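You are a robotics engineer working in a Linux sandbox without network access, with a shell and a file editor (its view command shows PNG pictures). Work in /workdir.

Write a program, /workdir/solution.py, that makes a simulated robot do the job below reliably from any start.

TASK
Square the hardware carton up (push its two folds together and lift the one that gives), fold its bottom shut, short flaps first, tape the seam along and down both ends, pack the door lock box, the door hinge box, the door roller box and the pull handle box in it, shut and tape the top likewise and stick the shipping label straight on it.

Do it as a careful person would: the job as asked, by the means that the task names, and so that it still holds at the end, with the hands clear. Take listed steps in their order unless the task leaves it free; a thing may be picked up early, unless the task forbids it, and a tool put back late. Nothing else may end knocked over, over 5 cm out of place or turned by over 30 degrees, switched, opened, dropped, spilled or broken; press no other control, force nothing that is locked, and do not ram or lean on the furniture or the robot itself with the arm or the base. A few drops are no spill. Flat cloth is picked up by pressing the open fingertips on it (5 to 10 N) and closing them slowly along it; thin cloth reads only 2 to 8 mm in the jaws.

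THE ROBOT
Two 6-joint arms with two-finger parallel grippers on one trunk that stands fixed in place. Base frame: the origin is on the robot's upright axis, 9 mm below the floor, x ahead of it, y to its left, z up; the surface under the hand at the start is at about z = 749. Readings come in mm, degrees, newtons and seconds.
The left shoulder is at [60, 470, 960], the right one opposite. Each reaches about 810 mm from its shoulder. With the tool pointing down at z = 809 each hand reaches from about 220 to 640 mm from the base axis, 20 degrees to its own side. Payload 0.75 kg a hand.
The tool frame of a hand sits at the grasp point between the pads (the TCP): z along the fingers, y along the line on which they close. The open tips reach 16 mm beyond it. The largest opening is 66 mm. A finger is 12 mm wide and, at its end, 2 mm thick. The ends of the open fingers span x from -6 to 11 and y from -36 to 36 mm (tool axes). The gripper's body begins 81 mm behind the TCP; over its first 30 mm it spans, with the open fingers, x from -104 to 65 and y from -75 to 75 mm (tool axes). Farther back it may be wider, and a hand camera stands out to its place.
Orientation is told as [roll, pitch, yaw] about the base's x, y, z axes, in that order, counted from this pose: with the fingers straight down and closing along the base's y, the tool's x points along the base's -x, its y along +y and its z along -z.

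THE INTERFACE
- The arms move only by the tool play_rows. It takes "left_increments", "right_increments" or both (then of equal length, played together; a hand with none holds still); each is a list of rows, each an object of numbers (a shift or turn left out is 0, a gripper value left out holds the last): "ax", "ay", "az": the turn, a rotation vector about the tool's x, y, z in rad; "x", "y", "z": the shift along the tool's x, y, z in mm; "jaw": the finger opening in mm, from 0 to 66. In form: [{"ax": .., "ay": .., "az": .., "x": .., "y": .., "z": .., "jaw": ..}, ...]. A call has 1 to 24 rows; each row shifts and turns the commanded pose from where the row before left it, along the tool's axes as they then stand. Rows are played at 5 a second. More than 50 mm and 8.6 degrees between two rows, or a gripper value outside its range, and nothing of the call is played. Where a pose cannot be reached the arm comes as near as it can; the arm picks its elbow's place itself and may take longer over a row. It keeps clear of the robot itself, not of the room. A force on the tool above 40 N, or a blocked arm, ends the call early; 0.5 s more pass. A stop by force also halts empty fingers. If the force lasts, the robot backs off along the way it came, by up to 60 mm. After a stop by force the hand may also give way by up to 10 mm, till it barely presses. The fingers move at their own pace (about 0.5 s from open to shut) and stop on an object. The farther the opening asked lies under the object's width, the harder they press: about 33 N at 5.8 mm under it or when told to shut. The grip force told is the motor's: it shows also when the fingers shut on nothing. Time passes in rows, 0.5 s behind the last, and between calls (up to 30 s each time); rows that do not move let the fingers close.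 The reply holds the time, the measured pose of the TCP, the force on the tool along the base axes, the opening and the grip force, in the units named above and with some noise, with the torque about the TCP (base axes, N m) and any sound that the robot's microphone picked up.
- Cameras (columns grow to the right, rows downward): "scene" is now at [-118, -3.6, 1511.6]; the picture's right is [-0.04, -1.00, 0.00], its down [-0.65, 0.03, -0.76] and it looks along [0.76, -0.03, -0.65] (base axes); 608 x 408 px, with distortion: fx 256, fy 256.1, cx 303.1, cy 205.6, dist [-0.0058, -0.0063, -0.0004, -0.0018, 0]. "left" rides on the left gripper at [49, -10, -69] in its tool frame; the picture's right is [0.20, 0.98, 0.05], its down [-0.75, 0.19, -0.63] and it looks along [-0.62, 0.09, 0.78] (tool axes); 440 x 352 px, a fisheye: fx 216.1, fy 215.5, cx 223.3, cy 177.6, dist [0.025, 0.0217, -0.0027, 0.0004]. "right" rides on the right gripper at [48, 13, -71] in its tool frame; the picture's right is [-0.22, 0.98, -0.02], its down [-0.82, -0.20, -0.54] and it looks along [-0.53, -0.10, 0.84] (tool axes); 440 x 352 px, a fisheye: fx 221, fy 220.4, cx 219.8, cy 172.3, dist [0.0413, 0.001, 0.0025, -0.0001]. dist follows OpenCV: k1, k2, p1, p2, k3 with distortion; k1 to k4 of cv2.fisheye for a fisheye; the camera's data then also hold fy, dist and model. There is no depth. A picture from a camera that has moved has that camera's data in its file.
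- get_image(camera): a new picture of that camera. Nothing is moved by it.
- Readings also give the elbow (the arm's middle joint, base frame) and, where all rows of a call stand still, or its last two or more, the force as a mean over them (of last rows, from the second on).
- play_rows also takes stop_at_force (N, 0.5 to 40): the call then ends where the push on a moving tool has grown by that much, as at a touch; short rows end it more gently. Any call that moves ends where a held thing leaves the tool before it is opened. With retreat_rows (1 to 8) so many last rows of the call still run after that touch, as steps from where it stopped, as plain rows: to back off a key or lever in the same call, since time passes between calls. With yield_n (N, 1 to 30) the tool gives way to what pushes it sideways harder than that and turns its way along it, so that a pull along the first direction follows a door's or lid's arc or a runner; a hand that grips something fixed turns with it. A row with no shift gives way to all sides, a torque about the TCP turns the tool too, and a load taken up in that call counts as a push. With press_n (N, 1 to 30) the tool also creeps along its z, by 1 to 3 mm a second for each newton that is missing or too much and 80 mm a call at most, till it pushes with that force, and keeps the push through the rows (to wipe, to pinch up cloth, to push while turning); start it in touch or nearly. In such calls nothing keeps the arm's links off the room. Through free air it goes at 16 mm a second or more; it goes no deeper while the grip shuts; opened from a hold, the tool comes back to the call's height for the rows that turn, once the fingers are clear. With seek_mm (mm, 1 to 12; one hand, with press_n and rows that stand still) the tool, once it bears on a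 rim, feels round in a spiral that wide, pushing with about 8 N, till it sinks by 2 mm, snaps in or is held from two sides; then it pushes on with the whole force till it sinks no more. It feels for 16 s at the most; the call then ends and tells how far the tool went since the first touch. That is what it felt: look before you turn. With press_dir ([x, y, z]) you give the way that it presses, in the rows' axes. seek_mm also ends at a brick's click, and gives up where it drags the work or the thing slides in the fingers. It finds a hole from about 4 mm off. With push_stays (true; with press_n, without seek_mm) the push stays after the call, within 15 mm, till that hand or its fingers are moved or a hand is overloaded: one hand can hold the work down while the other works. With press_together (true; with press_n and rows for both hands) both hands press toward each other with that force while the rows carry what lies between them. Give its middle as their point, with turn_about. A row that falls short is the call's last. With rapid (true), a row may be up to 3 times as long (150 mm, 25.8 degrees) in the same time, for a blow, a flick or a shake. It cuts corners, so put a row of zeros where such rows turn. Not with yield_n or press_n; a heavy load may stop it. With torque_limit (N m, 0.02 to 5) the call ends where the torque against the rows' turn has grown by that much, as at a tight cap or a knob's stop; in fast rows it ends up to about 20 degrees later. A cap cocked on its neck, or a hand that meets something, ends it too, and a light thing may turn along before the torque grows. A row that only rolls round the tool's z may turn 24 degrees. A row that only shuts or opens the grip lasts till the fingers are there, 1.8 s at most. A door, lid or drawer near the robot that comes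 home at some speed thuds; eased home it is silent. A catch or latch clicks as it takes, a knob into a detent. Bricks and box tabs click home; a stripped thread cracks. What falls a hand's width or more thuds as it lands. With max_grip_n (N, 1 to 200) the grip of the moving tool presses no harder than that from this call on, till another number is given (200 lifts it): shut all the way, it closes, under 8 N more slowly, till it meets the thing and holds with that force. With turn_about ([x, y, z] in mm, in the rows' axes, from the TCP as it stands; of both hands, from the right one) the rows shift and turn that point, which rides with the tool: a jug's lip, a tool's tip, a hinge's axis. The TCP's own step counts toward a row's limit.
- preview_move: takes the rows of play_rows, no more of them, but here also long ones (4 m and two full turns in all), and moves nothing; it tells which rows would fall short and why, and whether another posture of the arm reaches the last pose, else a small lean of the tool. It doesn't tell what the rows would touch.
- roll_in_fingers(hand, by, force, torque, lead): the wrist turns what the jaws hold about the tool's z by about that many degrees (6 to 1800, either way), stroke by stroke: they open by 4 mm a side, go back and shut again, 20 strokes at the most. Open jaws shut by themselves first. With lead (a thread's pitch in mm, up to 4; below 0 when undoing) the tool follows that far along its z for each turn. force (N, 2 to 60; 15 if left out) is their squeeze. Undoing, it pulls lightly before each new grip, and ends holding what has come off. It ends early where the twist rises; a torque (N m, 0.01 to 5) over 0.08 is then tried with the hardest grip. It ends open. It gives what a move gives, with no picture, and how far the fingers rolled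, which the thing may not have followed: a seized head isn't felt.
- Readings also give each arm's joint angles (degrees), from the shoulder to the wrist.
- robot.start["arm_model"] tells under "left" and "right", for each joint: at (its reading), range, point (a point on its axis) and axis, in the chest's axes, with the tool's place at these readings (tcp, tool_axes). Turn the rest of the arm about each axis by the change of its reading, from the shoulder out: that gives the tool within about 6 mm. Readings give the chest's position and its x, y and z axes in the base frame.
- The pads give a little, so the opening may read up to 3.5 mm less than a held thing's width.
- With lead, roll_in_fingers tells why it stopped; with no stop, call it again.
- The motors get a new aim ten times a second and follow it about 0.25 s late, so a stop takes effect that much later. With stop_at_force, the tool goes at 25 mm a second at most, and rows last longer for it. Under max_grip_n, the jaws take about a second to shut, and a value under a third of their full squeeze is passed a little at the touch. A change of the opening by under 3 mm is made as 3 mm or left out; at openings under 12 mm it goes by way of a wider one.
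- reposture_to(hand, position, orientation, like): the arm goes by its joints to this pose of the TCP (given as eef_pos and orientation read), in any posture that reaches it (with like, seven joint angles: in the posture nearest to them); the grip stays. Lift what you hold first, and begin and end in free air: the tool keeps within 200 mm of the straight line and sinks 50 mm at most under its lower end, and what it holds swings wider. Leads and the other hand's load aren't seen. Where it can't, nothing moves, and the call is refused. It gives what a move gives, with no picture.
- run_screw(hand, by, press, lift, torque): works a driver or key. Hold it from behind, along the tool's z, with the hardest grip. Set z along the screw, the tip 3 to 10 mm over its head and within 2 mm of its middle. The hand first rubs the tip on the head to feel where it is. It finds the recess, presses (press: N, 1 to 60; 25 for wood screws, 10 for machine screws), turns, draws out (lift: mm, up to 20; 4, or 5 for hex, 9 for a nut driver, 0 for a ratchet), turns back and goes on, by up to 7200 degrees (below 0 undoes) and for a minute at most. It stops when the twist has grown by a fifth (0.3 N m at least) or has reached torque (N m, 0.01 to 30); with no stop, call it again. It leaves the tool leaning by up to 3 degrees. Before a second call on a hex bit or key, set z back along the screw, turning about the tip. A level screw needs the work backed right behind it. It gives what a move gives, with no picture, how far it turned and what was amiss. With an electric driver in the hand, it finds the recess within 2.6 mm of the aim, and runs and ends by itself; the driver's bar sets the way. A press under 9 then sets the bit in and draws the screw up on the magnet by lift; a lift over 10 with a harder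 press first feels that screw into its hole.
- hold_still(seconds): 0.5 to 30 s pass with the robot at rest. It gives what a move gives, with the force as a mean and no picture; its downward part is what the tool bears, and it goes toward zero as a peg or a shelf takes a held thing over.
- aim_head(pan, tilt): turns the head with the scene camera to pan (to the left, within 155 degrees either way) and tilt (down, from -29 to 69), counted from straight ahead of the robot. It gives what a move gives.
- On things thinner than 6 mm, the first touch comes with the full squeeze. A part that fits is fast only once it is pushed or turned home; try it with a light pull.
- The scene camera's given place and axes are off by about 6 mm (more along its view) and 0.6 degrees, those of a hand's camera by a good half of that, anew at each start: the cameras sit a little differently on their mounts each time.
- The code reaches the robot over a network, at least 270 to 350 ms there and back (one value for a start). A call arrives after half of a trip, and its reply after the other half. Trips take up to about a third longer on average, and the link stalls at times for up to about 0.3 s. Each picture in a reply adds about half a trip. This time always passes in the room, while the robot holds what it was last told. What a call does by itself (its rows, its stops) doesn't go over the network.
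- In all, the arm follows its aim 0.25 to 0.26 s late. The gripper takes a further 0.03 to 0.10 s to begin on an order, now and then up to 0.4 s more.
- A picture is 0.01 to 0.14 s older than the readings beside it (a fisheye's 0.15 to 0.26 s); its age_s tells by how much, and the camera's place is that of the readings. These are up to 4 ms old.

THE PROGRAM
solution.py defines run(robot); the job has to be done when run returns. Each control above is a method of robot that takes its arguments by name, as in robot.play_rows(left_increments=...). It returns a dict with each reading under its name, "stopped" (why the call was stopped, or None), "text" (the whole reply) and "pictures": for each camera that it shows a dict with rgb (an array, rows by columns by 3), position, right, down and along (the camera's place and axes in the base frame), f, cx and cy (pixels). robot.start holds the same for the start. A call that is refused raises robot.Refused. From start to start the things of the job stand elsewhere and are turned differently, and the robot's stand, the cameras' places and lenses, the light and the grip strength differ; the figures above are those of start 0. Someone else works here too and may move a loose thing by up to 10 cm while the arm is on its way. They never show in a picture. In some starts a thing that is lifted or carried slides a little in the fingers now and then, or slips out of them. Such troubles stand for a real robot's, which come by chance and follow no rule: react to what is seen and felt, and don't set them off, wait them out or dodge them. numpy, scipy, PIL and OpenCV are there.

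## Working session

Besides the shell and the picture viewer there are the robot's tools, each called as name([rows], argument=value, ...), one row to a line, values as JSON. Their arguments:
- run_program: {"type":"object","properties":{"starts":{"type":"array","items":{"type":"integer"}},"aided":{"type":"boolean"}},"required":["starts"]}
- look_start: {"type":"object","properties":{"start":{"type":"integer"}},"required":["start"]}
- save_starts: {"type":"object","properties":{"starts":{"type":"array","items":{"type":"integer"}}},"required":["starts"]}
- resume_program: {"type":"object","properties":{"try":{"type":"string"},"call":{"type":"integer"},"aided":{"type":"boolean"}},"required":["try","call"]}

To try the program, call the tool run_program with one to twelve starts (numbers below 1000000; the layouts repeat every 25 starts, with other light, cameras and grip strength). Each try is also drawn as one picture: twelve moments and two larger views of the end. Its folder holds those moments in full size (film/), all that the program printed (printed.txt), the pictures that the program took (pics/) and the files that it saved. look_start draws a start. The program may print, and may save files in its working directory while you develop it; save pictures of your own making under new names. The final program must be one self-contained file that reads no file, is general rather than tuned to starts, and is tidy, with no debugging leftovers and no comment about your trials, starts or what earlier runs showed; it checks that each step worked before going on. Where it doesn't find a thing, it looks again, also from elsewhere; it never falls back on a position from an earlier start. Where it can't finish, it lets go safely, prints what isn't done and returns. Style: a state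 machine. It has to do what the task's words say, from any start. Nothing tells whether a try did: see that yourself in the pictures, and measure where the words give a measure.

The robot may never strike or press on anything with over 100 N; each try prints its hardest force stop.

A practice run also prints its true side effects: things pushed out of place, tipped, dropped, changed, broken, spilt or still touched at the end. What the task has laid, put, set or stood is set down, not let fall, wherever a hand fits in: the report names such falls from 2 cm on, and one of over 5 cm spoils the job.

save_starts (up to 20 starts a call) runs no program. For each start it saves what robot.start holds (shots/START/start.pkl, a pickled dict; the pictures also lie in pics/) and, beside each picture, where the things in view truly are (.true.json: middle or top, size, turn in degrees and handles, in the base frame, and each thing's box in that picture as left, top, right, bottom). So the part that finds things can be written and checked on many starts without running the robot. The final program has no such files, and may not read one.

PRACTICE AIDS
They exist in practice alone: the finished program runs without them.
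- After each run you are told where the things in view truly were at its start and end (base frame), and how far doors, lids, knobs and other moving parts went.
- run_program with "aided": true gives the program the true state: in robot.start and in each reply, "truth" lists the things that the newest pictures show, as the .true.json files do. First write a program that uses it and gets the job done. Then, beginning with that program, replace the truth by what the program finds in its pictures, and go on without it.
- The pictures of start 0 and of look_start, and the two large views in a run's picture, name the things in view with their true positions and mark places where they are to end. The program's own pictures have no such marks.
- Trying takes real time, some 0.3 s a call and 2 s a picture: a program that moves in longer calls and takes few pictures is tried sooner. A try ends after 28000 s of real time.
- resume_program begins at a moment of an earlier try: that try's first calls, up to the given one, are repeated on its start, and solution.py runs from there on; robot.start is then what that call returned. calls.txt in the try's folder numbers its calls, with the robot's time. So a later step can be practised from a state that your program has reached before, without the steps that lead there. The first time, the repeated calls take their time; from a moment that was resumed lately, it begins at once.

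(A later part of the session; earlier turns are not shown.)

```bash
cd /workdir; ./sm 105 | cut -c1-520 | head -60
```

```text
--- 105_start25:  make_room@49 make_room@59 make_room@69 slide_flat@69 slide_flat@78 slide_flat@87 slide_flat@96 slide_flat@105 slide_flat@114 square@118 stand_up@129 true_up@146 fold_short@152 fold_short@164 
 >>fold_short: the right hand cannot reach [490. -29. 989.] fold_short@180 
 >>fold_short: the right hand cannot work at [490. -30. 989.] fold_short@194 
 >>fold_short: the right hand cannot reach [489. -30. 989.] fold_short@210 
 >>fold_short: the right hand cannot reach [490. -30. 989.] fold_short@226 
 >>fold_short: the right hand cannot work at [490. -30. 989.] finish@240 
 >>Not done: shut and tape the bottom; pack the boxes; shut and tape the top; stick on the label == end t=424 cpu=50 
--- 105_start26:  make_room@49 make_room@59 make_room@69 slide_flat@69 slide_flat@78 square@82 stand_up@90 true_up@103 true_up@110 fold_short@114 fold_short@122 fold_short@130 fold_short@138 
 >>fold_short: the left hand cannot work at [484. 70. 898.] fold_short@164 
 >>fold_short: the left hand cannot work at [475. 73. 898.] fold_short@178 
 >>fold_short: the left hand cannot work at [475. 73. 898.] fold_short@192 
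 >>fold_short: the left hand cannot work at [472. 71. 898.] fold_short@206 
 >>fold_short: the left hand cannot work at [468. 72. 898.] finish@220 
 >>Not done: shut and tape the bottom; pack the boxes; shut and tape the top; stick on the label == end t=371 cpu=24 
--- 105_start28:  make_room@49 make_room@59 slide_flat@59 slide_flat@68 slide_flat@77 make_room@81 slide_flat@81 slide_flat@90 slide_flat@99 slide_flat@108 square@112 stand_up@120 true_up@133 true_up@140 fold_short@144 fold_short@156 fold_long@167 take_gun@184 tape@193 put_gun_back@210 check_tape@217 {tape 100,100,100} turn_over@223 spread@239 spread@253 pack@258 pack@269 
 >>pack: (left hand): the held thing left the tool; the commanded pose is now the measured one pack@284 pack@289 pack@300 pack@311 pack@322 fold_short@322 fold_short@334 fold_short@346 fold_long@393 take_gun@416 tape@425 put_gun_back@442 check_tape@449 {tape 100,100,0} 
 >>The tape does not cover the seam and both ends; taping again. fold_long@456 take_gun@477 tape@486 put_gun_back@503 check_tape@510 {tape 100,100,100} take_label@517 aim_label@567 lay_label@578 smooth_label@584 
 >>The label is 0.2 degrees off the seam's line. finish@599 
 >>The job is done. == end t=1395 cpu=83 
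--- 105_start37:  make_room@49 make_room@59 make_room@69 make_room@79 slide_flat@79 slide_flat@88 slide_flat@97 slide_flat@106 slide_flat@117 square@123 stand_up@131 true_up@146 fold_short@152 fold_short@164 fold_long@175 take_gun@192 tape@200 put_gun_back@217 check_tape@224 {tape 100,100,100} turn_over@230 spread@246 spread@260 pack@265 pack@276 pack@287 pack@298 pack@309 fold_short@309 fold_short@321 fold_long@332 take_gun@355 tape@363 put_gun_back@379 check_tape@386 {tape 100,100,100} take_label@392 aim_label@41
 >>The label is 2.0 degrees off the seam's line. finish@445 
 >>The job is done. == end t=961 cpu=64 
```

```bash
cd /workdir && ls && wc -l src/*.py && cat mk | head -50
```

```text
__pycache__
dev
ed
fv
lg
mk
pics
rg
runs
shots
sm
solution.py
src
start0
sv
v
   168 src/a_geometry.py
   177 src/b_arm.py
   121 src/c_camera.py
   137 src/c_finding.py
   269 src/d_scene.py
   156 src/e_body.py
   348 src/f_paths.py
   630 src/g_job.py
   130 src/z_harness.py
  2136 total
#!/usr/bin/env python3
"""mk [final] [until=a,b] [resume=RUN_startN:call] [extra=file] [away]"""
import sys,glob,pickle,py_compile
o=dict((a.split('=')+[1])[:2] for a in sys.argv[1:])
s=''.join(open(f).read() for f in sorted(glob.glob('/workdir/src/[a-y]_*.py')))
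if 'final' not in o:
    r=None
    if 'resume' in o:
        d,n=o['resume'].split(':'); r=(int(n),pickle.load(open(f'/workdir/runs/{d}/states.pkl','rb'))[int(n)])
    s+=open('/workdir/src/z_harness.py').read()+f"UNTIL={o.get('until','').split(',')!r}\nAWAY={'away' in o}\nSTATE={o.get('state')!r}\nRESUME={r!r}\n"
    for f in o.get('extra','').split(','):
        if f: s+=open(f'/workdir/dev/{f}.py').read()
open('/workdir/solution.py','w').write(s); py_compile.compile('/workdir/solution.py',doraise=True)
```

```bash
cd /workdir && cat src/g_job.py | sed -n 1,520p
```

```text
# --------------------------------------------------------------------------------------------------------- job

CALIBRATION_POSTURES = (
    (0, -30, 120, -16, 60, 29), (-50, -14, 110, 3, 54, 14), (-58, 0, 120, 49, 48, -62), (-39, 19, 89, 2, 67, 71),
    (-25, 17, 85, 2, 58, 154), (-15, 27, 73, 0, 70, 65), (7, 18, 86, -41, 78, 97), (0, 0, 110, -4, 75, 22),
    (-29, 14, 74, 0, 87, -89), (-32, 4, 112, -20, 32, -118), (-35, 12, 110, -75, -35, -35), (-26, -7, 83, 0, 84, -36),
    (12, -25, 105, 0, 85, 12))
GRIP_DEPTH = 14                             # of the fingertips below the top of a box that is packed
BEST_PLACE = Spot(vec(360, -5, 0), -32)     # where both hands reach all round the carton most easily
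MOST_VISITS, MOST_SETBACKS = 14, 4          # to one state, and in one state
# The state that follows a setback, where it is not the same state again.
AFTER_SETBACK = {"square": "inspect_carton", "stand_up": "inspect_carton", "fold_long_flaps": "fold_short_flaps",
                 "tape": "put_gun_back", "lay_label": "smooth_label"}
STEPS = ("square up the carton", "shut and tape the bottom", "pack the boxes", "shut and tape the top", "stick on the label")

Grip = namedtuple("Grip", "name hand R depth")


class Job:
    """The state machine. Each state is a method that returns the next one, or raises a Setback."""

    def __init__(self, robot):
        self.body, self.scene = Body(robot), Scene()
        self.state = "calibrate"
        self.visits, self.setbacks = Counter(), Counter()
        self.steps_done, self.packed = 0, []
        self.work_place = self.gun_place = None
        self.flat_way = []                                      # the spots by which the flat carton gets to where it is squared
        self.work_room = None                                   # points that the work on the carton passes through
        self.box_grip = self.hold = self.label_grip = None      # how a box, the tape gun or the label is held
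        self.overbend = 135

    def run(self):
        while self.state:
            self.step()
        print("Not done: " + "; ".join(STEPS[self.steps_done:]) if self.steps_done < len(STEPS) else "The job is done.")

    def step(self):
        state = self.state
        self.visits[state] += 1
        try:
            self.state = getattr(self, state)()
        except Setback as setback:
            print(f"Setback in {state}: {setback}")
            self.setbacks[state] += 1
            self.withdraw([RIGHT] if state == "take_gun" else HANDS)
            self.state = AFTER_SETBACK.get(state, state)
        if self.visits[state] > MOST_VISITS or self.setbacks[state] > MOST_SETBACKS:
            self.state = None if state == "finish" else "finish"

    # ---- helpers

    def travel(self, *stages, carried=(), skip=()):
        """Takes the hands of the first stage to its beginning, in postures that suit all the stages."""
        self.body.travel(joined(stages), self.scene.obstacles(*skip), carried)

    def rest(self, *hands):
        self.travel({hand: [Aim(vec(340, 440 * SIDES[hand], 1000), TOOL_DOWN)] for hand in hands})

    def withdraw(self, hands):
        """Lets go of the carton and backs away into free air. A box or the gun stays in the hand."""
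        body = self.body
        if self.hold and body.gap(RIGHT) < 15:
            body.arms[RIGHT].load = self.hold = None
        if self.box_grip and body.gap(self.box_grip.hand) < 15:
            body.arms[self.box_grip.hand].load = self.box_grip = None
        for hand in hands:
            arm, pose = body.arms[hand], body.pose(hand)
            if arm.load or body.gap(hand) < 0.7:
                back = pose.shifted(30 * UP)
            else:
                pose = pose.but(jaw=min(OPEN, body.gap(hand) + 30))
                back = pose.shifted(-40 * pose.R[:, 2])
            for aim in (pose.but(rows=3), back, back.shifted(50 * UP - 30 * pose.R[:, 2]),
                        back.shifted(110 * UP + 60 * unit(arm.shoulder - pose.p))):
                with contextlib.suppress(Setback):
                    body.move({hand: [aim]}, 80)
            with contextlib.suppress(Setback):
                body.anchor(hand)

    def locate(self, find, point, hands=HANDS, pitch=40):
        """Looks at a point from the head and the given hands, and again from elsewhere, till `find` succeeds."""
        views = []
        for distance, steeper, aside in ((340, 0, 0), (380, 20, 15), (380, -5, -20)):
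            self.travel({hand: [watching(point, heading_of(point - self.body.arms[hand].shoulder) + aside * SIDES[hand],
                                         distance, pitch + steeper)] for hand in hands})
            views += self.body.look(SCENE, *hands)
            with contextlib.suppress(Setback):
                return find(views)
        return find(views)

    def locate_carton(self, hands=HANDS):
        return self.locate(self.scene.find_carton, self.scene.carton.p, hands)

    def placed_carton(self):
        """Finds the carton, and slides it back to the work place if it has strayed."""
        carton = self.locate_carton()
        goal = self.work_place.raised(carton.p[2] - self.work_place.p[2])
        for _ in range(3):
            if carton.apart(goal) > 28:
                self.travel(shifting(carton, goal))
                self.body.move(shifting(carton, goal))
                self.scene.carton = carton.toward(goal, 0.7)
                carton = self.locate_carton()
        return carton

    def has_moved(self, find, spot):
        """A last look before a touch: whether a thing is no longer where the move was planned for."""
        return find(self.body.look(SCENE, *HANDS)).apart(spot) > 25

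    def margin(self, paths, blocks, carried=()):
        """How far paths keep from the joints' limits (degrees) and from obstacles (mm), whichever is less."""
        least = math.inf
        for hand, aims in joined([paths]).items():
            least = min(least, clearance(swept(aims, carried), blocks))
            if least > -20:
                least = min(least, self.body.arms[hand].best_ease(aims))
        return least

    def easiest(self, hand, paths):
        return first_good(paths, lambda aims: self.margin({hand: aims}, self.scene.fixtures()), 8)

    # ---- getting ready

    def calibrate(self):
        body, views = self.body, []
        aside = 4 * self.setbacks["calibrate"]
        body.call("aim_head", pan=aside, tilt=45)
        for hand in HANDS:
            body.anchor(hand)
        for posture in CALIBRATION_POSTURES:
            body.swing({hand: body.between(hand, [vec(posture[0] + aside, *posture[1:]) * vec(side, 1, 1, side, 1, side)])
                        for hand, side in SIDES.items()}, dict.fromkeys(HANDS, 0))
            views += body.look(*HANDS)
        views += body.look(SCENE)
        if calibrate(views, body.arms, body.mounts) < 800:
            raise Setback("the pictures do not fit together")
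        self.scene = Scene()
        self.scene.survey(views)
        return "plan_work_place"

    def plan_work_place(self):
        scene, fixed = self.scene, [*self.scene.fixtures(), self.scene.gun_block()]

        def margin(place):
            return min(self.margin(paths, fixed, carried) for paths, carried in all_work(place))

        places = [Spot(BEST_PLACE.p + (x, y, scene.bench), BEST_PLACE.yaw + turn)
                  for x in (-16, -8, 0, 10, 20) for y in (-15, 0, 15, 30) for turn in (-3, 0, 4, 8)]
        place = self.work_place = first_good(sorted(places, key=BEST_PLACE.raised(scene.bench).apart), margin, 10)
        points = np.vstack([swept(aims, carried) for paths, carried in all_work(place) for aims in paths.values()])
        self.work_room = np.r_[points[points[:, 2] < scene.bench + 60], Block(place, 340, 300, 0).footprint()]
        return "plan_squaring"

    def flat_along(self, way):
        stops = [self.scene.flat, *way]
        return [flat_block(a.toward(b, t)) for a, b in zip(stops, stops[1:]) for t in np.linspace(0, 1, 2 + int(a.apart(b, 220) / 30))]

    def needed_room(self, way):
        """Points on the bench that the carton and the hands pass over."""
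        goal = way[-1]
        blocks = [*self.flat_along(way)[1:], Block(Spot(goal.at(10, 0, 0), goal.yaw), 490, 270, 0),
                  Block(Spot(goal.at(-52, -160, 0), goal.yaw), 90, 130, 0)]
        return np.vstack([self.work_room, *(block.footprint() for block in blocks)])

    def in_the_way(self, way):
        room = self.needed_room(way)
        return [name for name, box in self.scene.boxes.items() if clearance(room, [box]) < 6]

    def plan_squaring(self):
        scene, flat, fixed = self.scene, self.scene.flat, [self.scene.gun_block(), *self.scene.fixtures()]

        def effort(goal):
            return norm(goal.p - flat.p) / 2 + abs(wrap(goal.yaw - flat.yaw)) + abs(goal.p[1]) / 2 + 80 * len(self.in_the_way([goal]))

        def room(way):
            """The carton is to keep clear of each thing, or at least to come no nearer to it than it is."""
            gaps = np.array([[clearance(block.footprint(), [thing]) for thing in fixed[:-1]] for block in self.flat_along(way)])
            return min(gaps[-1].min() - 5, (gaps - np.minimum(gaps[0] - 2, 10)).min())

        def way_to(goal):
            detours = [vec(x, y, 0) for y in (30, 60, 90) for x in (0, -25, 25)]
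            return first_good([[goal], *([Spot(flat.p + d, flat.yaw), Spot(goal.p + d, goal.yaw), goal] for d in detours)], room, 0)

        def margin(goal):
            least = self.margin(joined(squaring(goal, 140)[:2]), fixed)
            return least - 100 if least < -5 else min(least, 8) + 3 * min(0, room(way_to(goal)))

        goals = [Spot(vec(x, y, scene.bench), yaw) for x in range(420, 515, 10) for y in range(-60, 130, 15)
                 for yaw in range(-134, -85, 6)]
        self.flat_way = way_to(first_good(sorted(goals, key=effort), margin, 8))
        return "make_room"

    def make_room(self):
        """Moves the boxes that are in the way, or that the left hand could not take for packing."""
        boxes = self.scene.boxes
        names = self.in_the_way(self.flat_way) + [name for name in boxes if not self.packing_grip(name)]
        if not names:
            return "slide_flat"
        name = max(names, key=lambda other: boxes[other].spot.p[1])
        if self.take_box(self.plan_grip(name, HANDS, (0, 8, 16, 24, 30, 36), boxes[name].height * 0.55)[0]):
            self.park_box()
        return "make_room"

    # ---- boxes

    def plan_grip(self, name, hands, tilts, depth):
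        """The grip for taking a box, as upright as reach and room allow, and its margin."""
        box, others = self.scene.boxes[name], self.scene.obstacles(name, "bench")
        grips = []
        for hand, tilt in itertools.product(hands, tilts):
            outward = heading_of(box.spot.p - self.body.arms[hand].shoulder)
            along = pointing(outward, 90 - tilt)[:, 2]
            for turn in (0, 180):
                across = level(outward + wrap(box.spot.yaw - outward, 180) + turn + 90)
                camera_side = unit(np.cross(across, along))
                grips.append(Grip(name, hand, np.c_[camera_side, np.cross(along, camera_side), along], depth))

        def margin(grip):
            return self.margin({grip.hand: [gripping(box, grip.R, depth, box.width + 8, back) for back in (70, 0)]}, others)

        grip = first_good(grips, margin, 3)
        return grip, margin(grip)

    def packing_grip(self, name):
        grip, margin = self.plan_grip(name, [LEFT], [0], GRIP_DEPTH)
        return grip if margin >= 0 else None

    def take_box(self, grip):
        """Lifts a box off the bench. Returns False if that has to be planned anew, since things lie otherwise."""
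        body, scene, (name, hand, R, depth) = self.body, self.scene, grip
        if self.box_grip:
            self.park_box()
            return False
        box = scene.boxes[name]
        jaw = min(OPEN, box.width + 16)
        self.travel({hand: [gripping(box, R, depth, OPEN, 70), gripping(box, R, depth, jaw)]})
        try:
            seen = scene.find_box(name, body.look(SCENE, hand), box.spot)
        except Setback:
            seen = self.locate(lambda views: scene.find_box(name, views), vec(430, 150, scene.bench), pitch=55)
        if seen.spot.apart(box.spot, 50) > 15:
            return False
        R = about_z(wrap(seen.spot.yaw - box.spot.yaw, 180)) @ R
        down = gripping(seen, R, depth, jaw, speed=60)
        body.move({hand: [gripping(seen, R, depth, jaw, 35), down, down.but(rows=2), down.but(jaw=0, rows=6)]}, max_grip_n=22)
        self.box_grip = Grip(name, hand, R, depth)
        body.arms[hand].load = BOX_WEIGHT, TIP * UP
        body.move({hand: [down.shifted(25 * UP, jaw=0, speed=40), down.shifted(30 * UP - 40 * R[:, 2], jaw=0)]})
        self.check_box_grip()
        return True

    def check_box_grip(self):
        name, hand, *_ = self.box_grip
        if abs(self.body.gap(hand) - self.scene.boxes[name].width) > 8:
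            raise Setback(f"the {name} is not between the fingers")

    def park_box(self):
        """Sets the held box down where it is out of the way and easy for the left hand to take."""
        body, scene, (name, hand, R, depth) = self.body, self.scene, self.box_grip
        box, others = scene.boxes[name], scene.obstacles(name, "bench")
        room = self.work_room if scene.carton else self.needed_room(self.flat_way)
        # Between the pads the box keeps its tilt about the line on which they close, and no other.
        tilt = math.degrees(math.asin(R[2, 0]))

        def path(place):
            R = pointing(place.spot.yaw, 90 + tilt)
            down = gripping(place, R, depth + 1, 0, speed=40)
            return [gripping(place, R, depth - 70, 0), gripping(place, R, depth - 12, 0), down,
                    down.but(jaw=box.width + 8, rows=3), gripping(place, R, depth, box.width + 8, 70)]

        def cost(place):
            wide = place._replace(width=place.width + 30)
            gap = min(clearance(wide.footprint(), others), scene.inside_edge(place.spot.p) - 40)
            return norm(place.spot.p[:2] - (420, 350)) / 8 - min(gap, 40) + 300 * (gap < 10) + 100 * (clearance(room, [wide]) < 14)

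        places = sorted((box._replace(spot=Spot(vec(x, y, scene.bench), yaw)) for x in range(295, 580, 35)
                         for y in range(250, 566, 35) for yaw in (0, -45, -90, 45)), key=cost)
        if hand == RIGHT:
            places = [box._replace(spot=Spot(scene.flat.at(x, y, FLAT_HEIGHT), 55)) for x in (-120, -80, -40) for y in (-60, 0)]
        place = first_good(places, lambda place: self.margin({hand: path(place)}, others), 3)
        aims = path(place)
        self.travel({hand: aims}, carried=held_corners(box, depth), skip=[name])
        body.move({hand: aims[:2]})
        body.arms[hand].load = self.box_grip = None
        scene.boxes[name] = place
        body.move({hand: aims[2:]})
        scene.find_box(name, body.look(SCENE, hand), place.spot)

    # ---- squaring up

    def slide_flat(self):
        scene, way, before = self.scene, self.flat_way, self.scene.flat
        flat = self.locate(scene.find_flat, before.p, pitch=55)
        if flat.apart(before) > 30:
            return "plan_squaring"
        while norm(way[0].p - flat.p) < 12 and abs(wrap(way[0].yaw - flat.yaw)) < 4:
            if len(way) == 1:
                return "square"
            way.pop(0)
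        stop = flat.toward(way[0], 35 / max(35, abs(wrap(way[0].yaw - flat.yaw))))
        paths = {hand: self.easiest(hand, (sliding(flat, stop, pitch)[hand] for pitch in (58, 68, 78, 48))) for hand in HANDS}
        self.travel(paths)
        if self.has_moved(scene.find_flat, flat):
            return "plan_squaring"
        self.body.move(paths)
        scene.flat = stop
        return "slide_flat"

    def square(self):
        body, scene, flat = self.body, self.scene, self.scene.flat
        take, bend, leave = squaring(flat, self.overbend)
        self.travel(take, bend, leave)
        if not scene.tube and self.has_moved(scene.find_flat, flat):
            return "plan_squaring"
        scene.flat, scene.tube = flat, scene.on_bench(flat, -WIDTH / 2)
        body.move(take, 80)
        body.move(bend)
        body.wait(8)
        body.move(leave)
        return "stand_up"

    def stand_up(self):
        body, scene = self.body, self.scene
        tube, goal = self.locate(scene.find_tube, scene.tube.at(0, 0, WIDTH / 2)), self.work_place.raised(OPEN_END)
        if scene.skew < -20:
            self.overbend = min(150, self.overbend + 8)
            scene.flat = scene.on_bench(tube, WIDTH / 2 * (1 + sin(scene.skew)))
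            return "square"
        take, carry, leave = max((standing_up(tube, scene.skew, goal, slant, swing) for slant in (10, 20, 32) for swing in (-20, 0, 20)),
                                 key=lambda stages: self.margin({LEFT: sum(stages, [])}, scene.fixtures()))
        self.rest(RIGHT)
        self.travel({LEFT: take + carry})
        if self.has_moved(scene.find_tube, tube):
            return "stand_up"
        body.move({LEFT: take}, max_grip_n=200)
        if body.gap(LEFT) < 0.7:
            raise Setback("the flap is not between the fingers")
        body.move({LEFT: carry})
        body.move({LEFT: leave})
        scene.carton = goal
        return "true_up"

    def inspect_carton(self):
        """After a mishap: sees whether the carton is flat, lies open or stands."""
        scene = self.scene
        views, results = self.locate(list, scene.tube.at(0, 0, WIDTH / 2)), []
        for state, find in (("slide_flat", Scene.find_flat), ("stand_up", Scene.find_tube), ("true_up", Scene.find_carton)):
            for near in (scene.tube, self.work_place):
                guess = copy.copy(scene)
                guess.tube, guess.carton = (None if state == "slide_flat" else near), (near if state == "true_up" else None)
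                with contextlib.suppress(Setback):
                    find(guess, views)
                    results.append((guess, state))
        if not results:
            raise Setback("the carton is not to be seen")
        self.scene, state = max(results, key=lambda result: result[0].agreement)
        return state

    def true_up(self):
        scene, carton, goal = self.scene, self.locate_carton(), self.work_place.raised(OPEN_END)
        if abs(scene.skew) < 4 + self.visits["true_up"] and carton.apart(goal) < 18:
            self.steps_done = 1
            return "fold_short_flaps"
        paths = truing(carton, scene.skew, goal)
        self.travel(paths)
        self.body.move(paths)
        scene.carton, scene.skew = goal, 0
        return "true_up"

    # ---- shutting and taping

    def fold_short_flaps(self):
        body, scene, carton = self.body, self.scene, self.placed_carton()
        if max(scene.flaps[1::2]) > 30:
            return "fold_long_flaps"
        hand = RIGHT if scene.flaps[2] < 65 else LEFT
        self.travel(*shutting_short_flap(carton, hand))
        if self.has_moved(scene.find_carton, carton):
            return "fold_short_flaps"
        fold, ease = shutting_short_flap(scene.carton, hand)
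        body.move(fold, 50)
        body.wait(8 if hand == RIGHT else 1)
        body.move(ease, 80)
        scene.flaps[1 - SIDES[hand]] = 85
        return "fold_short_flaps" if hand == RIGHT else "fold_long_flaps"

    def begin_long_flap(self, hand):
        """Folds a long flap half way. Returns the carton, and the path that shuts the flap."""
        carton = self.locate_carton([hand])
        number = 2 + SIDES[hand]
        angle = self.scene.flaps[number]
        if angle < -10:
            path = {hand: raising_long_flap(carton, hand)}
            self.travel(path)
            self.body.move(path, 50)
        begin, rest = shutting_long_flap(carton, hand, angle)
        self.travel({hand: begin + rest})
        self.body.move({hand: begin}, 40)
        self.scene.flaps[number] = 90
        return carton, rest

    def fold_long_flaps(self):
        """The right hand holds its flap down till the left one lies across both."""
        body = self.body
        first, rest = self.begin_long_flap(RIGHT)
        off_short_flap = body.aim(LEFT).shifted(120 * UP - 70 * first.x, speed=120) if body.tip(LEFT)[2] < first.p[2] + 80 else None
        body.move({LEFT: [off_short_flap], RIGHT: [rest[0] if off_short_flap is None else None, *rest]}, 40)
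        body.move({RIGHT: [over_long_flap(first, RIGHT, 75), over_long_flap(first, RIGHT, 55),
                           over_long_flap(first, RIGHT, 48, up=12), on_top(first, RIGHT, 25, -30, up=60),
                           on_top(first, RIGHT, 25, -27, 5), on_top(first, RIGHT, 25, -27, 12, rows=3)]}, 60)
        carton, rest = self.begin_long_flap(LEFT)
        body.move({LEFT: rest}, 40)
        body.move({LEFT: [over_long_flap(carton, LEFT, 90, 14)],
                   RIGHT: [on_top(first, RIGHT, 25, -27, rows=3), on_top(first, RIGHT, 25, -27, up=20),
                           on_top(first, RIGHT, 45, -80, up=70, speed=150)]}, 40)
        self.locate_carton([RIGHT])
        if body.tip(LEFT)[2] - carton.p[2] > SHUT_END + 12:
            raise Setback("the flaps are not shut")
        self.scene.flaps = [90] * 4
        return "take_gun"

    def gun_path(self, gun):
        grip = Spot(gun.world(GUN_GRIP), gun.yaw)
        paths = (raising_gun(Spot(grip.turned(turn).world(-GUN_GRIP), gun.yaw + turn), steepness)
                 for turn in (0, 5, -5, 10, -10) for steepness in (50, SWIVEL))
        return first_good(paths, lambda aims: self.margin({RIGHT: [*aims, aims[-1].shifted(40 * UP)]}, self.scene.fixtures()), 2)

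    def take_gun(self):
        body, scene, gun = self.body, self.scene, self.scene.gun
        if self.hold:
            return "tape"
        path = self.gun_path(gun)
        self.travel({RIGHT: [path[0].shifted(100 * UP, jaw=OPEN), *path]})
        try:
            scene.find_gun(body.look(SCENE, RIGHT), gun)
        except Setback:
            self.locate(scene.find_gun, vec(430, -300, scene.bench), [RIGHT], pitch=55)
        if scene.gun.apart(gun) > 20:
            return "take_gun"
        self.gun_place = self.gun_place or scene.gun
        grip, *rise = self.gun_path(scene.gun)
        self.travel({RIGHT: [grip.shifted(80 * UP, jaw=50), grip, *rise]})
        body.move({RIGHT: [grip.shifted(40 * UP, jaw=50), grip.but(jaw=50, speed=60), grip.but(rows=7)]}, max_grip_n=10)
        if not 17 < body.gap(RIGHT) < 28:
            body.move({RIGHT: [grip.but(jaw=OPEN, rows=3)]})
            raise Setback("the tape gun's handle is not between the fingers")
        body.move({RIGHT: rise}, 70)
        body.move({RIGHT: [rise[-1].but(rows=3)]}, max_grip_n=200)
        self.hold = GUN_HOLD
        body.arms[RIGHT].load = GUN_WEIGHT, self.hold.p + self.hold.R @ GUN_MASS_CENTRE
        body.move({RIGHT: [rise[-1].shifted(40 * UP)]}, 70)
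        return "tape"

    def tape(self):
        body, scene = self.body, self.scene
        carton, pressing = scene.carton, body.aim(LEFT)
        self.travel({RIGHT: sum(taping(carton, self.hold), [])}, carried=self.hold.outline(), skip=["gun"])
        self.hold = scene.find_hold(body.look(SCENE, RIGHT), body.pose(RIGHT), self.hold)
        first, _, _ = taping(carton, self.hold)
        body.move({RIGHT: first[:2]})
        body.move({RIGHT: first[2:4], LEFT: [None, pressing.but(force=2 * carton.x - 14 * UP)]}, 30)
        body.move({RIGHT: first[4:8]}, 30)
        body.move({RIGHT: first[8:], LEFT: [None, pressing.but(force=-14 * UP)]}, 30)
        body.move({LEFT: [pressing.but(rows=2), pressing.shifted(20 * UP), on_top(carton, LEFT, 0, -55, up=20),
                          on_top(carton, LEFT, 0, -55, 12, rows=4)]}, 60)
        _, rest, cut = taping(carton, self.hold)
        body.move({RIGHT: rest[:1]}, 40)
        body.move({RIGHT: rest[1:2], LEFT: [on_top(carton, LEFT, 0, -55, 14, push=2)]}, 30)
        for away in (4, 9, 15):
            body.move({RIGHT: [rolling(carton, self.hold, EDGE, 0, 70, 49, away=away, rows=2),
                               rolling(carton, self.hold, EDGE, 9, 90, 51, away=away, lift=-1, rows=3)]}, 30)
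            if body.above_aim(RIGHT) < 7:
                break
        body.move({RIGHT: rest[2:3]}, 30)
        body.move({RIGHT: rest[3:]}, 30)
        body.move({RIGHT: cut}, 70)
        body.move({LEFT: [on_top(carton, LEFT, 0, -55, rows=2), on_top(carton, LEFT, 0, -70, up=60)]})
        return "put_gun_back"

    def put_gun_back(self):
        body, scene = self.body, self.scene
        if self.hold:
            top, *sink = self.gun_path(self.gun_place)[::-1]
            self.travel({RIGHT: [top.shifted(40 * UP), top, *sink]}, carried=self.hold.outline(), skip=["gun"])
            body.move({RIGHT: [top.shifted(15 * UP), top.but(speed=30)]})
            body.arms[RIGHT].load = self.hold = None
            body.move({RIGHT: [top.but(rows=3), *sink]}, 70, max_grip_n=10)
            body.move({RIGHT: [sink[-1].but(jaw=50, rows=4), sink[-1].shifted(100 * UP, jaw=OPEN)]}, max_grip_n=200)
            scene.find_gun(body.look(SCENE, RIGHT), self.gun_place)
        return "check_tape"

    def check_tape(self):
        scene, carton = self.scene, self.scene.carton
        self.travel({hand: self.easiest(hand, ([watching(carton.at(-100 * SIDES[hand], 0, 30), carton.yaw + heading, 260, pitch)]
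                                               for pitch in (32, 42) for heading in headings))
                     for hand, headings in ((LEFT, (-20, -35)), (RIGHT, (130, 122)))})
        views = self.body.look(SCENE, *HANDS)
        scene.find_carton(views)
        if min(scene.tape_cover(views)) < 0.6:
            print("The tape does not cover the seam and both ends; taping again.")
            self.setbacks["check_tape"] += 2
            return "fold_long_flaps"
        self.steps_done += 1
        return "take_label" if self.packed else "turn_over"

    # ---- packing

    def turn_over(self):
        body, scene = self.body, self.scene
        carton, goal = self.locate_carton(), self.work_place.raised(SHUT_END)
        take, turn, leave = turning_over(carton, goal)
        self.travel(take, turn, leave)
        if self.has_moved(scene.find_carton, carton):
            return "turn_over"
        body.move(take)
        body.move(turn, 70)
        scene.carton, scene.upright, scene.flaps = goal, True, [0] * 4
```

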